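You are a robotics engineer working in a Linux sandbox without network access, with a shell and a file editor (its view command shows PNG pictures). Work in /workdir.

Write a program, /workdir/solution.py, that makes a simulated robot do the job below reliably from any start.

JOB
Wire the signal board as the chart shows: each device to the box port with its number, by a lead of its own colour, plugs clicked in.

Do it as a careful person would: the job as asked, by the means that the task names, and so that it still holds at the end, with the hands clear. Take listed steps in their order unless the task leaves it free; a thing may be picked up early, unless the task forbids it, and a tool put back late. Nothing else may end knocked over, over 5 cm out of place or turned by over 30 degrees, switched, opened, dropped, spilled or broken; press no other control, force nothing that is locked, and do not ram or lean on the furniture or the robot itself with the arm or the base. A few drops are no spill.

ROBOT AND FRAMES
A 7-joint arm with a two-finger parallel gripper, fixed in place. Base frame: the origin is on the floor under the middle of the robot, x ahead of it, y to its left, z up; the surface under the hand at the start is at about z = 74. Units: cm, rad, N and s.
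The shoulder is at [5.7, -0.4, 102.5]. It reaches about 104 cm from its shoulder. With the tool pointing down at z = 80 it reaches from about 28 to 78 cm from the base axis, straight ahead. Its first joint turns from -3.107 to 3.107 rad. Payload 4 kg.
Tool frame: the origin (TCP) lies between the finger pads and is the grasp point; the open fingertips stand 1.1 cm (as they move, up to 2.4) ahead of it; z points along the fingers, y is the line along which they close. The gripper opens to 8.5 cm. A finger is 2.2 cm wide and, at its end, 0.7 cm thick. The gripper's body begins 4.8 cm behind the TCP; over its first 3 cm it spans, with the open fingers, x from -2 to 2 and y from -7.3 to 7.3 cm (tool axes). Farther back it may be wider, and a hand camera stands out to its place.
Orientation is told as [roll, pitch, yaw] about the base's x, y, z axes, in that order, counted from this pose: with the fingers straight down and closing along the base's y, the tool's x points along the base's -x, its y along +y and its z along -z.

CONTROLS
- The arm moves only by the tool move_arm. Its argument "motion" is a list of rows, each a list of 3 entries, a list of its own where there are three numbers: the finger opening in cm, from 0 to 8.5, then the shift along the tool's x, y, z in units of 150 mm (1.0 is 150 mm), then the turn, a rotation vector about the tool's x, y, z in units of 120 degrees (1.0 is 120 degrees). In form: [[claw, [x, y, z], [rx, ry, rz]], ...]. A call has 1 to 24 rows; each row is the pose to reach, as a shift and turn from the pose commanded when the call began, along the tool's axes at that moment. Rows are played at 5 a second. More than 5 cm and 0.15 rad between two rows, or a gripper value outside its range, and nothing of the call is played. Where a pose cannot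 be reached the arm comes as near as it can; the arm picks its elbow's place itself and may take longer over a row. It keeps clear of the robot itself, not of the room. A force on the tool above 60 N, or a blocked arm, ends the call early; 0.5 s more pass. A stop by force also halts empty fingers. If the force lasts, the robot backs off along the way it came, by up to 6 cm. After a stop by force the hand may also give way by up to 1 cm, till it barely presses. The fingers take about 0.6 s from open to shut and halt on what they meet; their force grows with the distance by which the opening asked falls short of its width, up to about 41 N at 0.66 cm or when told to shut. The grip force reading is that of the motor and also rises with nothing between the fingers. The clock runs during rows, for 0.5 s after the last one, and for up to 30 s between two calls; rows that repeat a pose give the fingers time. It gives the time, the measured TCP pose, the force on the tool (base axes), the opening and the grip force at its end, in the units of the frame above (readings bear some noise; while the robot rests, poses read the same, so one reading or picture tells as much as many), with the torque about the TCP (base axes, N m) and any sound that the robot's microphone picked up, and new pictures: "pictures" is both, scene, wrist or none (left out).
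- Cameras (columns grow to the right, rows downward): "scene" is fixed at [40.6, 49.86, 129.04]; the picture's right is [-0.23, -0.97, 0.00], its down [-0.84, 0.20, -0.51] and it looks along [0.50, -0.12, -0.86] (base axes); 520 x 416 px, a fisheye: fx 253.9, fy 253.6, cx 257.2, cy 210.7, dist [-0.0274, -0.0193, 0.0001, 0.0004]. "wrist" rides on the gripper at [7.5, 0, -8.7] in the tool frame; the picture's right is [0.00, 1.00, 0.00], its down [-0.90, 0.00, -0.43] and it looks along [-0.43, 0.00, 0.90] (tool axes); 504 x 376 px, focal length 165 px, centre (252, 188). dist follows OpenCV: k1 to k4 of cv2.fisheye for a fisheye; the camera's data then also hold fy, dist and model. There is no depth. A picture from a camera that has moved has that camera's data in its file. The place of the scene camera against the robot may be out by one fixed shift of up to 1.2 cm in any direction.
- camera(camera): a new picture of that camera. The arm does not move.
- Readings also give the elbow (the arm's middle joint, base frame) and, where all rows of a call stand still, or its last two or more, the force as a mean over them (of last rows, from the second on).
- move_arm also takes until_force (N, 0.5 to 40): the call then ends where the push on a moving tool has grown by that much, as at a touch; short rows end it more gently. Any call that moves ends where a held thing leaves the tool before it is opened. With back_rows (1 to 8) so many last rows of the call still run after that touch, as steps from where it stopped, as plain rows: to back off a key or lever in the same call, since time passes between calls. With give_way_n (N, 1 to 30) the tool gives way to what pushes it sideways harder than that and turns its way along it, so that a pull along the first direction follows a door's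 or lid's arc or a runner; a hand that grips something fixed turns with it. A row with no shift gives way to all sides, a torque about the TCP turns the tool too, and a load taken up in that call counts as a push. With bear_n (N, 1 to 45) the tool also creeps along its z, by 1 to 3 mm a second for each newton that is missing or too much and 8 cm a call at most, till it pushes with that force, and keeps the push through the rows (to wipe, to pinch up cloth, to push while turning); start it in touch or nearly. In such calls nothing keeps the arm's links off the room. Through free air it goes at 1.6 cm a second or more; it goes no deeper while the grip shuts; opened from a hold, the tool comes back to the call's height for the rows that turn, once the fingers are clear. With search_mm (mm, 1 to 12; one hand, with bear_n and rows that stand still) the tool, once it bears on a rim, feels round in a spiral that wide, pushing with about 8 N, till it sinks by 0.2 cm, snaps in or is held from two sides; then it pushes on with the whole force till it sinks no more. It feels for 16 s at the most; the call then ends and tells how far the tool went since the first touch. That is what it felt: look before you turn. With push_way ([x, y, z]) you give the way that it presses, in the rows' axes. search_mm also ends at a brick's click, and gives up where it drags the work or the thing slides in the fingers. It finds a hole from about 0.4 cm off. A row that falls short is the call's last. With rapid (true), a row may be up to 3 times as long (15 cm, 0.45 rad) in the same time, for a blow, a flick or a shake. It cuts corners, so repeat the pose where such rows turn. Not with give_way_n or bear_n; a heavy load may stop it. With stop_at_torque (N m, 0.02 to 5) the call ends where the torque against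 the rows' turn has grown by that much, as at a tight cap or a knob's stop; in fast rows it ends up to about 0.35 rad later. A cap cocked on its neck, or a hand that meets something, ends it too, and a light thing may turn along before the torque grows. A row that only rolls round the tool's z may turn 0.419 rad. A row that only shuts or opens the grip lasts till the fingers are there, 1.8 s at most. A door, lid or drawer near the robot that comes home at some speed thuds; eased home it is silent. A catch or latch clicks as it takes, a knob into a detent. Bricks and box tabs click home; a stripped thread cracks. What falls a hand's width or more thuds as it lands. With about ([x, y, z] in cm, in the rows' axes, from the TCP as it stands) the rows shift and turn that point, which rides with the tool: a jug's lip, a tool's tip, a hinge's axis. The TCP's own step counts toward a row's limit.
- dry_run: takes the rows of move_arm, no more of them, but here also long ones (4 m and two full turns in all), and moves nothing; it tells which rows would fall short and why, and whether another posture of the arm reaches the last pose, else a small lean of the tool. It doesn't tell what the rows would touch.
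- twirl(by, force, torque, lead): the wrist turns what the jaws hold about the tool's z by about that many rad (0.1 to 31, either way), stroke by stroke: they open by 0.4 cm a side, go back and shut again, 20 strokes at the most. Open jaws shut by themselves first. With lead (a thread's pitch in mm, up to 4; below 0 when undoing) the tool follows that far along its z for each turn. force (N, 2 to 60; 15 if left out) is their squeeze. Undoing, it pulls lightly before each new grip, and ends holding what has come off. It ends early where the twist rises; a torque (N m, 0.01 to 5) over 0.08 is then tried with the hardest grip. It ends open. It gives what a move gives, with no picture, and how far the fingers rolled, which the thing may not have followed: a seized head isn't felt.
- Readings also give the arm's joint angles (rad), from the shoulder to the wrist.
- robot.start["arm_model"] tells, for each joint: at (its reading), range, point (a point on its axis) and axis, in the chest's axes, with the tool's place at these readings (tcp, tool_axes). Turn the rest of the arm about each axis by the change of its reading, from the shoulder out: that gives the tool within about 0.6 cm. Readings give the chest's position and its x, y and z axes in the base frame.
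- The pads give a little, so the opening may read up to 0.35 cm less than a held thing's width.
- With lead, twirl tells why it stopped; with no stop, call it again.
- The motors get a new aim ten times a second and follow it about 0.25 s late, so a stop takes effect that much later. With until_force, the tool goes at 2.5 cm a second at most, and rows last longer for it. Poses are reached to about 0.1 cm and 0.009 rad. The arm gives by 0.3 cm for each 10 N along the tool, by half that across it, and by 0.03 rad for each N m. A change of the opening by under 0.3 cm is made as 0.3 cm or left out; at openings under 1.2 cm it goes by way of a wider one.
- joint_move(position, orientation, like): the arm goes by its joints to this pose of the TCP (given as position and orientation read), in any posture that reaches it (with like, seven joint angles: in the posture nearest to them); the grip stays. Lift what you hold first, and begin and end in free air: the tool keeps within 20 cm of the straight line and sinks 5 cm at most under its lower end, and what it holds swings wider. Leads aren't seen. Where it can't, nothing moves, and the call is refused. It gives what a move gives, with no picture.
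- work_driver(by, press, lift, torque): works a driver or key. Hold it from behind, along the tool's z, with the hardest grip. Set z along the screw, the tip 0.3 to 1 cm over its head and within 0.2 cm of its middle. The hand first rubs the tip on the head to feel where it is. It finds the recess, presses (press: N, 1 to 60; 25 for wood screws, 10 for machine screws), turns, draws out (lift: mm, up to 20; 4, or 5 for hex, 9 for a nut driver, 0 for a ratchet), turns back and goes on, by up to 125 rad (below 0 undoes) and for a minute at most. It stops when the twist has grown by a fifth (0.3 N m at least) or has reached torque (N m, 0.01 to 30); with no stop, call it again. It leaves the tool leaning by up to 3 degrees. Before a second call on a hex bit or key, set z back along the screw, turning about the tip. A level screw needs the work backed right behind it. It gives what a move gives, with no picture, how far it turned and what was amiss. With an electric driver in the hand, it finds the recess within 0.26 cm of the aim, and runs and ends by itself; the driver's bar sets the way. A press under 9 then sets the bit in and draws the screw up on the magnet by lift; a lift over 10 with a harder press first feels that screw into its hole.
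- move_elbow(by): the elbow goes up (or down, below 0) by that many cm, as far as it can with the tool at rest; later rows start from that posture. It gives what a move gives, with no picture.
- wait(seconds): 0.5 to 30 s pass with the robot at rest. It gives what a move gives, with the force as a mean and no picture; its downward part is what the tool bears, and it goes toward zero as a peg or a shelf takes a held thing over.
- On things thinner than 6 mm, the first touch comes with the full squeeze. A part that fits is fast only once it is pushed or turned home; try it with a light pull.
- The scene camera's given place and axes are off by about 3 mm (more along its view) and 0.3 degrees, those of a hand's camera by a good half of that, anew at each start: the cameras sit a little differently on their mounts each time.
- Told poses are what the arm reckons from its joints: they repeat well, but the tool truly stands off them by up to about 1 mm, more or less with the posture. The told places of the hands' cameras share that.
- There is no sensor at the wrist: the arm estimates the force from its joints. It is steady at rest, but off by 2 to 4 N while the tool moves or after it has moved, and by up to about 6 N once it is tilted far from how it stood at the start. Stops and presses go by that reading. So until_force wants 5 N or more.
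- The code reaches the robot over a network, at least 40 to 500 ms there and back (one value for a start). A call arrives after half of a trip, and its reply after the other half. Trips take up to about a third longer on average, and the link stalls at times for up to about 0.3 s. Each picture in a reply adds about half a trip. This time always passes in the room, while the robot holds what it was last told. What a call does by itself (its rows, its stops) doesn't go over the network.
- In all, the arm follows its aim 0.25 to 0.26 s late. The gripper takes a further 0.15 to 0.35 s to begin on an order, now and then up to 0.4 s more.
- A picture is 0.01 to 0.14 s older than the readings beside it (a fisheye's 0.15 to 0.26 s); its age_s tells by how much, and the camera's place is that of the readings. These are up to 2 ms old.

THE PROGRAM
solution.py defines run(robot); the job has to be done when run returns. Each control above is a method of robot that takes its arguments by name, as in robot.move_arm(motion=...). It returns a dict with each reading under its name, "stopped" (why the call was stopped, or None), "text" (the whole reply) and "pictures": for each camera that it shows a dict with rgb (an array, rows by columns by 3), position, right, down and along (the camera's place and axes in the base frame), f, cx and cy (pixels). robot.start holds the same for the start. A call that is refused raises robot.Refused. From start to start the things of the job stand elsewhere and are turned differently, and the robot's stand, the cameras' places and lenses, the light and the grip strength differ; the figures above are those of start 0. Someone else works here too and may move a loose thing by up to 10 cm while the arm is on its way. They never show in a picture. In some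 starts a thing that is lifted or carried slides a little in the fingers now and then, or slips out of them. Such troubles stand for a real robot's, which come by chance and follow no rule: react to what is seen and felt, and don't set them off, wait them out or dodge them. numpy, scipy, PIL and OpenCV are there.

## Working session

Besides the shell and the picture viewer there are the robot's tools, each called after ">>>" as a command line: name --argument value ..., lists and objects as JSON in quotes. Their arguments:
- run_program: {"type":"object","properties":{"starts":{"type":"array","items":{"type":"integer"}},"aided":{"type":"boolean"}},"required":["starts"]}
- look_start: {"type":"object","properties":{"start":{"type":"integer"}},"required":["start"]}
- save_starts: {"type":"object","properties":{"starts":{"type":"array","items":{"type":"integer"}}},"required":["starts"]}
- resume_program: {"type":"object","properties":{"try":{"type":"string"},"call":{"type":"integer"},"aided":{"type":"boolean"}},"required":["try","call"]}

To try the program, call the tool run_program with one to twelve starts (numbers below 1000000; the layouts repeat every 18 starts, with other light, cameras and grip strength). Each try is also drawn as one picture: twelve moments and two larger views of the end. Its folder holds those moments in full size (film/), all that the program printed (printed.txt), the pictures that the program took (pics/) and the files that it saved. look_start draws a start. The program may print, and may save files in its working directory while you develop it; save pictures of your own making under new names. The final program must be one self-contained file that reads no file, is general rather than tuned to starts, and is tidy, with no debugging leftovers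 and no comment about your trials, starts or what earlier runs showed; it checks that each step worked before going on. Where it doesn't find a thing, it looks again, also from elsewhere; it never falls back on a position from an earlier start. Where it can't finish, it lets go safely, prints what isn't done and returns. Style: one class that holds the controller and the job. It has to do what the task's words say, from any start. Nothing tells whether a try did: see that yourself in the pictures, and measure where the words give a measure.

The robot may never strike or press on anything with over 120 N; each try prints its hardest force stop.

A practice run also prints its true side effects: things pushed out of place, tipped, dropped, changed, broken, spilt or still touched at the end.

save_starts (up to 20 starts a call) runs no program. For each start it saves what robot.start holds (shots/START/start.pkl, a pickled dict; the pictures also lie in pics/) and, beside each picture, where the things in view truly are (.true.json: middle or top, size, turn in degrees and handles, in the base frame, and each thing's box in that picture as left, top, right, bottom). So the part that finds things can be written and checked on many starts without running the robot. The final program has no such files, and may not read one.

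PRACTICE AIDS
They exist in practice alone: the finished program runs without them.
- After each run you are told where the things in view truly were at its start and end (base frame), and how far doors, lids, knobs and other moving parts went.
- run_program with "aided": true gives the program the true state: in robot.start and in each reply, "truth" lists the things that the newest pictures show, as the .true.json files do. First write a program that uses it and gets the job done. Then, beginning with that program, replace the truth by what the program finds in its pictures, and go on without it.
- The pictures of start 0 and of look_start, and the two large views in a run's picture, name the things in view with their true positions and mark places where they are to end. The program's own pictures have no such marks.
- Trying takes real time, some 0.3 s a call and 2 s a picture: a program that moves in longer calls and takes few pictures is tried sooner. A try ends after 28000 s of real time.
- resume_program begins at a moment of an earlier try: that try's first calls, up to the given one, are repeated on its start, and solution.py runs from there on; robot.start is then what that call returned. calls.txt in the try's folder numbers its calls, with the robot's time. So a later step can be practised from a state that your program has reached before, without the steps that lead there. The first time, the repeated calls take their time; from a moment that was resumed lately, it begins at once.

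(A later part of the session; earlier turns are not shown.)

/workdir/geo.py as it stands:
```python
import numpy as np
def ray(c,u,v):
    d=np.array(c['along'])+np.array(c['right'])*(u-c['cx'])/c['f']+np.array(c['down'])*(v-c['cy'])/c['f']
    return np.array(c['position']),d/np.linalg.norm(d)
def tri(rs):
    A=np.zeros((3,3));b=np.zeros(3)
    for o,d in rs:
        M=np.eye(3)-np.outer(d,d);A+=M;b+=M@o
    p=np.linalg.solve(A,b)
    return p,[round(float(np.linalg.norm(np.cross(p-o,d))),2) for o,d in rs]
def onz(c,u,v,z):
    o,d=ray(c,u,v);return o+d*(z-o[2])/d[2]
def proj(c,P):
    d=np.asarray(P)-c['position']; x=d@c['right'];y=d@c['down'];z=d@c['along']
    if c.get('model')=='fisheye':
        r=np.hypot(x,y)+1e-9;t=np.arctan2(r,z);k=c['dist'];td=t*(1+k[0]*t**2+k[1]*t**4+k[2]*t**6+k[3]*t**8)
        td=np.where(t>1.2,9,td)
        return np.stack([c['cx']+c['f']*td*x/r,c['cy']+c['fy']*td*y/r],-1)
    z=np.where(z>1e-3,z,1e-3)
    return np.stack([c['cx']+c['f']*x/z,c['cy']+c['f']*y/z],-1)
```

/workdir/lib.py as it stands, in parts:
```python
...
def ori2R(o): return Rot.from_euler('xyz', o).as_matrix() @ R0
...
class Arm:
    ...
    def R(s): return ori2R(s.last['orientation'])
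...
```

>>> resume_program --try "005_start0" --call 8

```text
start 0: the program ran to its end; ended at 67 s after 15 calls; force stops 0; side effects: none; picture: runs/009_start0/film.png
truly, at the start (base frame, cm): yellow lead middle [69.1, 34.3, 74.3]; yellow plug middle [68.3, 24.2, 74.8], turned 111.0 degrees; yellow plug middle [71.7, 24.6, 74.8], turned 153.0 degrees; blue lead middle [43.0, 41.1, 74.3]; blue plug middle [38.2, 32.3, 74.8], turned 28.0 degrees; blue plug middle [41.4, 31.2, 74.8], turned 133.0 degrees; yellow lead middle [71.3, 43.4, 74.5]; yellow plug middle [70.0, 33.3, 74.8], turned -7.0 degrees; yellow plug middle [73.7, 33.5, 74.8], turned 5.0 degrees; blue lead middle [49.6, 42.2, 74.3]; blue plug middle [48.5, 32.2, 74.8], turned 50.0 degrees; blue plug middle [51.8, 32.4, 74.8], turned 155.0 degrees; red lead middle [40.3, 2.4, 74.3]; red plug middle [37.0, 12.0, 74.8], turned -144.0 degrees; red plug middle [40.4, 12.5, 74.8], turned -17.0 degrees; blue lead middle [70.0, -22.1, 74.3]
truly, at the end (base frame, cm): blue lead middle [43.0, 41.1, 74.3]; blue plug middle [38.2, 32.3, 74.8], turned 28.0 degrees; blue plug middle [41.4, 31.2, 74.8], turned 133.0 degrees; blue lead middle [49.6, 42.2, 74.3]; blue plug middle [48.5, 32.2, 74.8], turned 50.0 degrees; blue plug middle [51.8, 32.4, 74.8], turned 155.0 degrees; red lead middle [53.8, 1.4, 83.3]; red plug middle [44.4, 7.0, 75.8], turned 170.0 degrees; blue lead middle [70.0, -22.1, 74.3]; blue plug middle [67.5, -12.2, 74.8], turned -12.0 degrees; blue plug middle [70.9, -12.1, 74.8], turned -48.0 degrees; blue lead middle [79.1, -29.1, 74.7]; blue plug middle [77.9, -19.4, 74.8], turned 13.0 degrees; blue plug middle [81.9, -19.6, 74.9], turned 4.0 degrees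; yellow lead middle [42.6, -29.5, 74.3]; yellow plug middle [38.6, -20.2, 74.8], turned -23.0 degrees
start 32.1 tip [ 0.1   0.15 -1.29] [0.6, 0.8, 0.5] ['heard: snap', 'stopped in row 16: the force on the tool changed by as much as was ask']
('pull', 0.1) 33.7 tip [ 0.09  0.16 -1.29] [1.2, 2.2, -1.0] []
('pull', 0.2) 35.3 tip [ 0.11  0.16 -1.28] [1.5, 2.4, -2.9] []
('pull', 0.3) 36.7 tip [ 0.1   0.16 -1.28] [2.0, 2.3, -4.5] []
('pull', 0.4) 38.3 tip [ 0.09  0.16 -1.28] [2.4, 2.3, -6.2] []
('pull', 0.5) 39.8 tip [ 0.08  0.13 -1.27] [2.7, 2.2, -7.6] []
back 41.8 tip [ 0.07  0.12 -1.26] [-0.6, 0.8, 0.5] []
want [ 0.64  0.41 -0.03  1.78 -0.25  0.04 -0.2 ]
jump: real 9 t 51.8 p [57.98, 42.02, 104.05] o [-0.534, 0.784, -3.14] F [0.9, 1.6, 1.3] w 1.6 gf 0.0 q [0.646, 0.408, -0.028, 1.78, -0.351, 0.04, -0.094] stop None
go: real 10 t 53.0 p [57.99, 42.03, 104.04] o [-0.532, 0.785, -3.14] F [0.6, 1.7, 0.8] w 1.6 gf 0.0 q [0.646, 0.408, -0.03, 1.78, -0.351, 0.04, -0.094] stop None
want [ 0.55  0.81  0.03  1.84  0.74 -1.2  -1.39]
jump: real 11 t 57.5 p [55.96, 52.02, 104.0] o [-1.571, 0.531, 2.782] F [1.5, 0.0, 3.6] w 1.6 gf 0.1 q [0.559, 0.805, 0.044, 1.838, 0.74, -1.21, -1.393] stop None
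go: real 12 t 58.7 p [56.05, 52.0, 104.0] o [-1.571, 0.531, 2.786] F [2.2, -1.5, 1.4] w 1.6 gf 0.0 q [0.557, 0.806, 0.044, 1.834, 0.745, -1.21, -1.396] stop None
want [ 0.08  0.96 -0.71  1.82  0.78 -0.84  0.62]
jump: real 14 t 65.4 p [55.98, 51.98, 103.99] o [1.569, 1.047, -0.365] F [2.4, 0.8, 2.1] w 1.6 gf 0.0 q [0.094, 0.951, -0.695, 1.822, 0.771, -0.852, 0.613] stop None
go: real 15 t 66.6 p [55.98, 51.99, 103.99] o [1.569, 1.047, -0.365] F [2.4, 0.8, 2.1] w 1.6 gf 0.1 q [0.094, 0.951, -0.695, 1.822, 0.771, -0.852, 0.613] stop None
```

```bash
cd /workdir; python3 - <<'E'
from lib import *
from geo import *
L=pickle.load(open('runs/009_start0/log.pkl','rb'))
ims=[]
for i,(t,l) in enumerate(L[-3:]):
    c=l['pictures']['scene'];R=ori2R(l['orientation']);p=np.array(l['position'])
    s=22
    A,Z=np.meshgrid(np.arange(-13,13,1/s),np.arange(-30,5,1/s))
    side=abs((c['position']-p)@R[:,1])>abs((c['position']-p)@R[:,0])
    print(R.T@(c['position']-p))
    P=p+A[...,None]*R[:,0 if side else 1]+Z[...,None]*R[:,2]
    uv=proj(c,P).astype(np.float32)-.5
    im=cv2.remap(c['rgb'][:,:,::-1],uv[...,0],uv[...,1],cv2.INTER_CUBIC)
    im=(255*(im/255.)**0.6).astype(np.uint8)
    for a in range(-12,13,2):
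        for z in range(-30,5,2): cv2.circle(im,((a+13)*s,(z+30)*s),3 if a==0 or z%10==0 else 1,(0,0,255),-1)
    ims.append(im)
cv2.imwrite('v/s.png',np.hstack(ims))
E
```

```text
[  5.37798459 -21.97299529 -21.84000365]
[  0.83349799 -28.550603    -7.37916321]
[28.49705007  0.73359947 -7.48089361]
```

View /workdir/v/s.png

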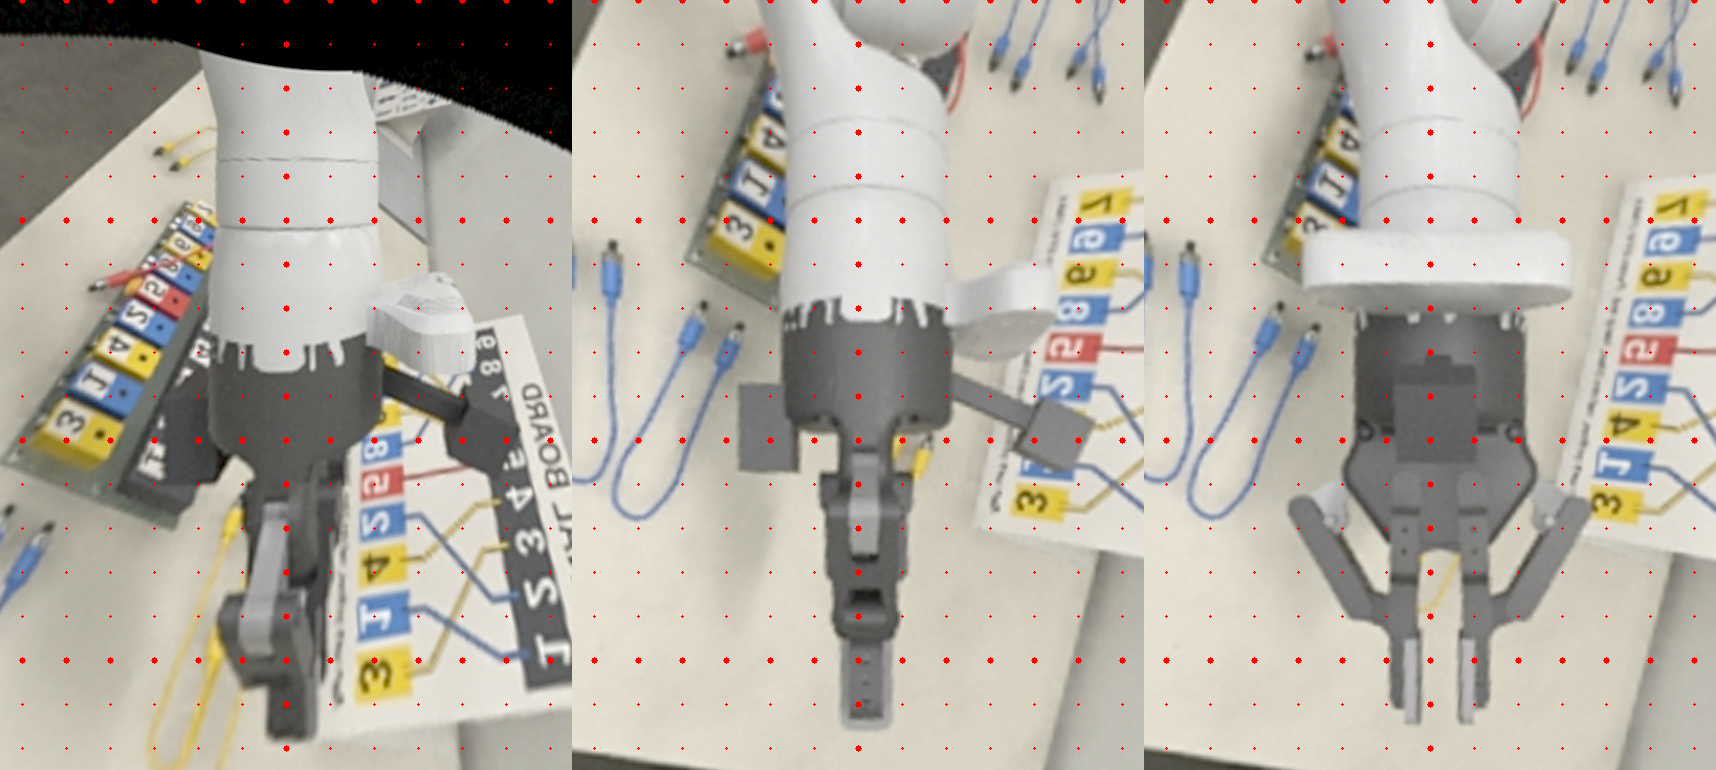

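```bash
cd /workdir; python3 - <<'E'
from lib import *
from geo import *
L=dict(pickle.load(open('runs/002_start0/log.pkl','rb')))
ims=[]
for t in ('v2','v3'):
    c=L[t]['pictures']['wrist']; s=40
    U,V=np.meshgrid(np.arange(12,-7,-1/s),np.arange(22,-22,-1/s),indexing='ij')
    P=np.stack([51.25+U,6.94+V,U*0+77.85],-1)
    uv=proj(c,P).astype(np.float32)-.5
    im=cv2.remap(c['rgb'][:,:,::-1],uv[...,0],uv[...,1],cv2.INTER_CUBIC)
    for u in range(-7,12):
        for v in range(-22,22): cv2.circle(im,((22-v)*s,(12-u)*s),3 if u==0 or v==0 else 1,(255,0,255),-1)
    ims.append(im)
cv2.imwrite('v/s.png',np.vstack(ims))
E
```

```text
(no output)
```

View /workdir/v/s.png

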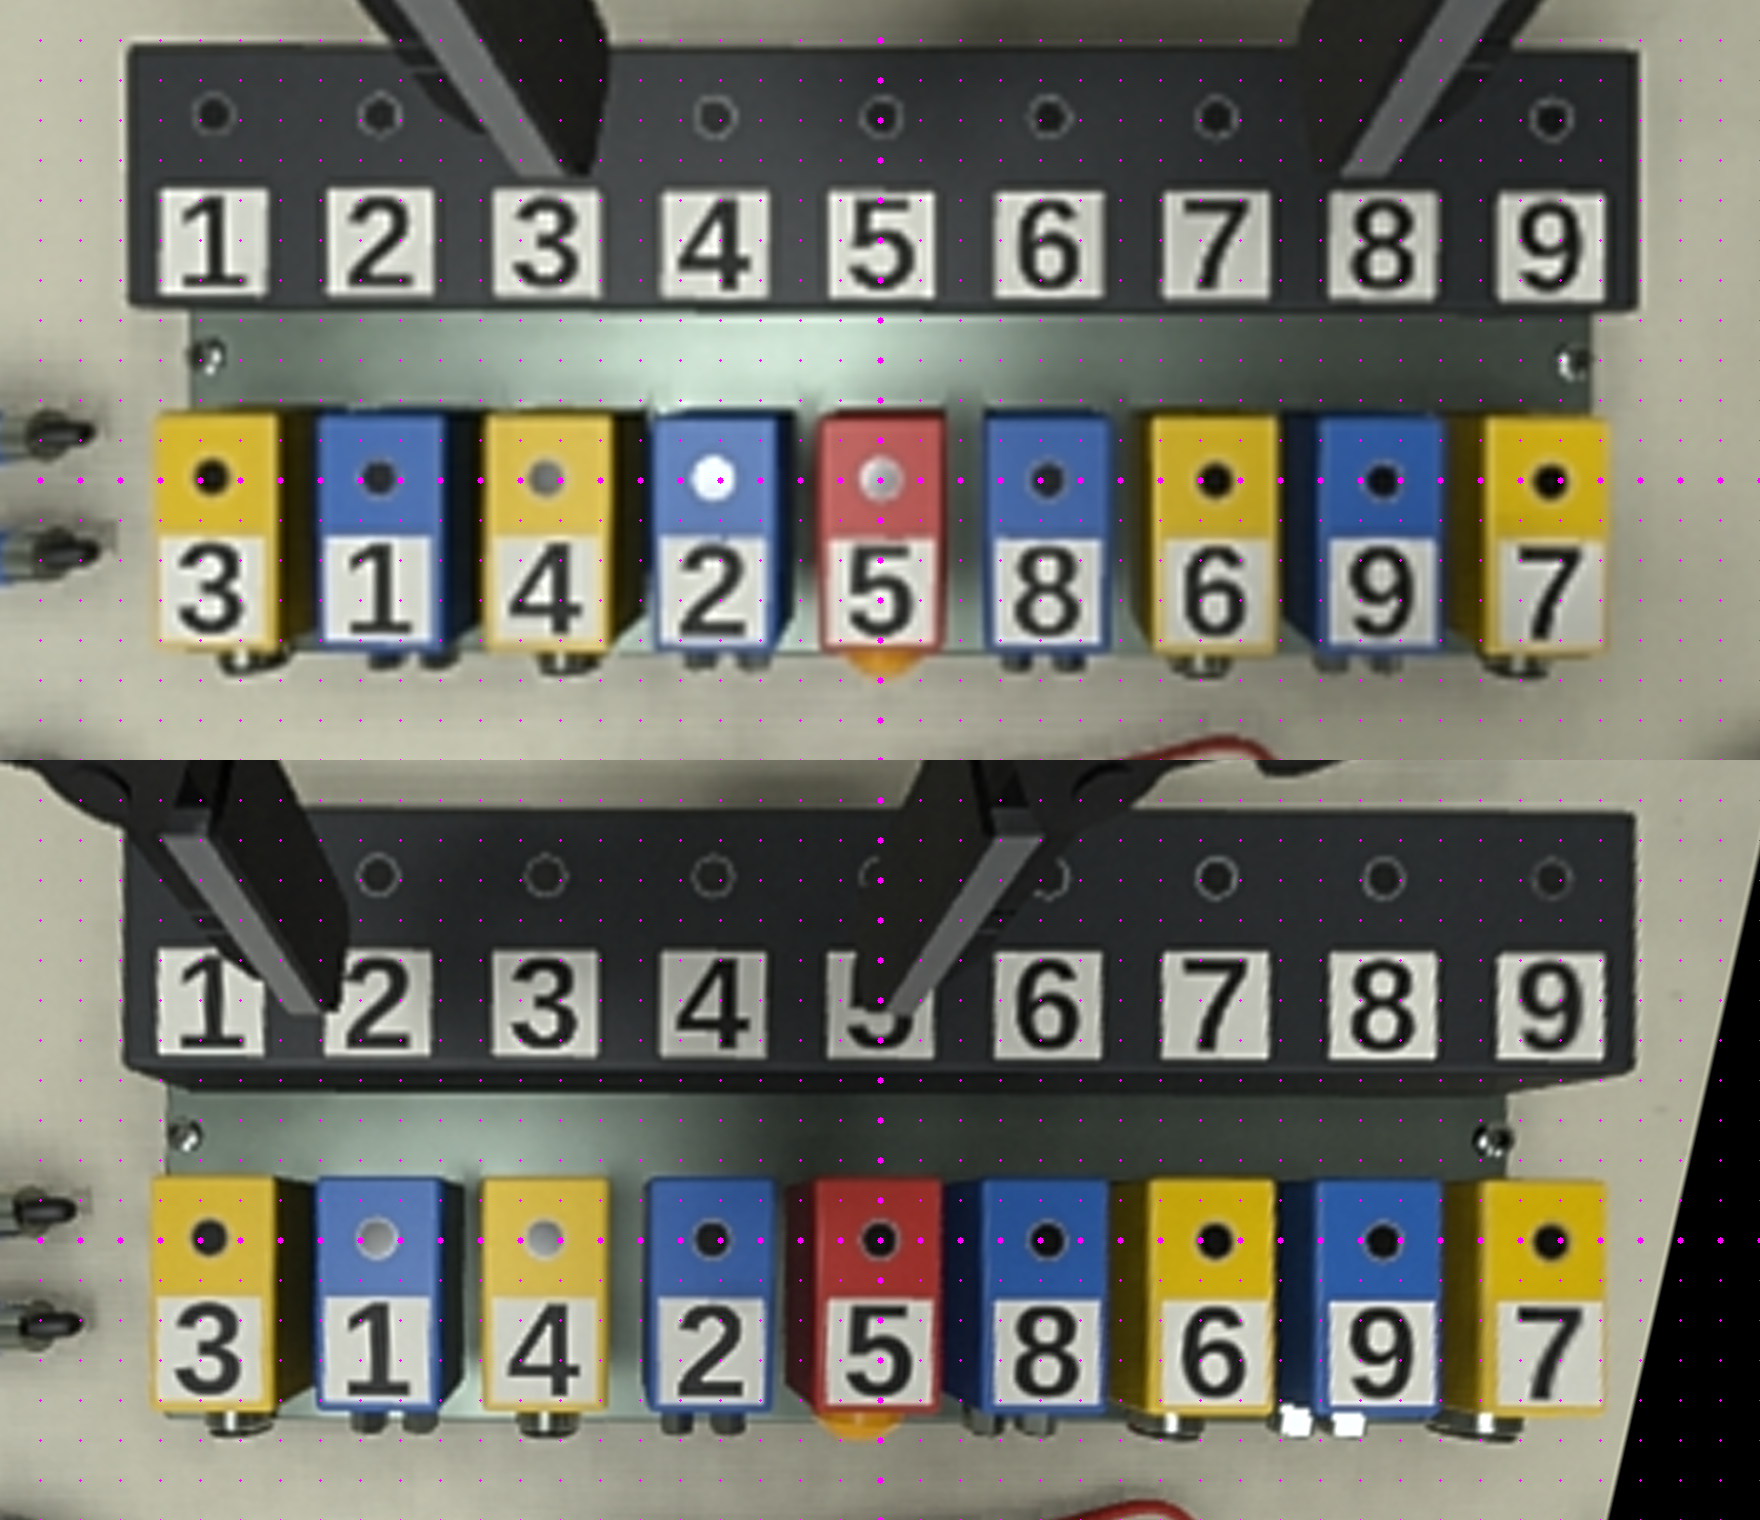

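```bash
cd /workdir; python3 - <<'E'
from lib import *
np.set_printoptions(precision=3,suppress=True,linewidth=200)
for t,l in pickle.load(open('runs/005_start0/log.pkl','rb')):
    c=l['pictures']['wrist'];R=ori2R(l['orientation']);C=np.array([c['right'],c['down'],c['along']]).T
    print(t,R.T@(c['position']-np.array(l['position'])),R.T@c['along'],R.T@c['right'],c['f'],list(l.keys()) if t=='push' else '')
for i in range(18):
    l=pickle.load(open(f'shots/{i}/start.pkl','rb'))
    c=l['pictures']['wrist'];R=ori2R(l['orientation'])
    print(i,R.T@(c['position']-np.array(l['position'])),R.T@c['along'],R.T@c['right'],c['f'],c['cx'],c['cy'])
ims=[cv2.imread(f'shots/{i}/pics/000_wrist.png')[190:,100:404] for i in range(18)]
cv2.imwrite('v/s.png',np.vstack([np.hstack(ims[i:i+6]) for i in range(0,18,6)]))
E
```

```text
pre [ 7.371  0.048 -8.78 ] [-0.431  0.001  0.903] [ 0.001  1.    -0.   ] 165.3 
at [ 7.382  0.06  -8.765] [-0.431  0.     0.902] [0. 1. 0.] 165.3 
shut [ 7.388  0.062 -8.757] [-0.431  0.     0.902] [0. 1. 0.] 165.3 
lift [ 7.418  0.081 -8.708] [-0.432  0.001  0.902] [-0.     1.    -0.001] 165.3 
over [ 7.498  0.048 -8.615] [-0.431  0.001  0.902] [-0.001  1.    -0.001] 165.3 
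near [ 7.481  0.046 -8.579] [-0.431 -0.001  0.902] [-0.001  1.     0.   ] 165.3 
push [ 7.494  0.06  -8.6  ] [-0.431 -0.     0.902] [-0.001  1.    -0.001] 165.3 ['stopped', 'text', 'time', 'position', 'orientation', 'ft_force', 'wrist_torque', 'grip_width', 'grip_force', 'joint angles', 'elbow', "joints allow a turn about the tool's z of", 'chest position', 'chest axes', 'heard', 'stopped in row 16', 'truth', 'pictures']
open [ 7.496  0.063 -8.6  ] [-0.431 -0.001  0.903] [-0.001  1.     0.001] 165.3 
back [ 7.502  0.063 -8.593] [-0.43  -0.001  0.903] [-0.001  1.     0.001] 165.3 
look [ 7.413  0.087 -8.673] [-0.43  -0.     0.903] [-0.001  1.    -0.   ] 165.3 
0 [ 7.43  -0.085 -8.62 ] [-0.43   0.     0.903] [-0.  1. -0.] 165.3 252.0 188.0
1 [ 7.53 -0.05 -8.67] [-0.431  0.001  0.902] [-0.001  1.    -0.001] 165.3 252.0 188.0
2 [ 7.57  0.05 -8.67] [-0.431 -0.001  0.902] [-0.001  1.     0.   ] 165.3 252.0 188.0
3 [ 7.473 -0.11  -8.655] [-0.429 -0.001  0.903] [-0.002  1.    -0.   ] 165.3 252.0 188.0
4 [ 7.62  -0.045 -8.64 ] [-0.43   0.002  0.903] [ 0.     1.    -0.002] 165.3 252.0 188.0
5 [ 7.553  0.075 -8.645] [-0.429  0.002  0.903] [ 0.     1.    -0.002] 165.3 252.0 188.0
6 [ 7.467  0.06  -8.615] [-0.433 -0.001  0.902] [-0.001  1.     0.   ] 165.3 252.0 188.0
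7 [ 7.59   0.062 -8.63 ] [-0.431  0.001  0.903] [ 0.001  1.    -0.   ] 165.3 252.0 188.0
8 [ 7.477 -0.076 -8.655] [-0.431  0.     0.903] [ 0.001  1.    -0.   ] 165.3 252.0 188.0
9 [ 7.441  0.058 -8.668] [-0.43  -0.001  0.903] [-0.001  1.     0.001] 165.3 252.0 188.0
10 [ 7.467 -0.12  -8.635] [-0.43   0.     0.903] [-0.001  1.    -0.001] 165.3 252.0 188.0
11 [ 7.6    0.005 -8.66 ] [-0.431  0.     0.902] [0.001 1.    0.   ] 165.3 252.0 188.0
12 [ 7.415 -0.021 -8.68 ] [-0.431 -0.     0.902] [0.001 1.    0.   ] 165.3 252.0 188.0
13 [ 7.53   0.107 -8.62 ] [-0.431 -0.001  0.902] [0.    1.    0.002] 165.3 252.0 188.0
14 [ 7.53 -0.1  -8.63] [-0.432 -0.     0.902] [-0.  1.  0.] 165.3 252.0 188.0
15 [ 7.43  -0.085 -8.64 ] [-0.431  0.001  0.902] [-0.001  1.    -0.001] 165.3 252.0 188.0
16 [ 7.517  0.09  -8.675] [-0.431 -0.001  0.902] [-0.     1.     0.001] 165.3 252.0 188.0
17 [ 7.48  -0.095 -8.64 ] [-0.429  0.004  0.903] [ 0.002  1.    -0.003] 165.3 252.0 188.0
```

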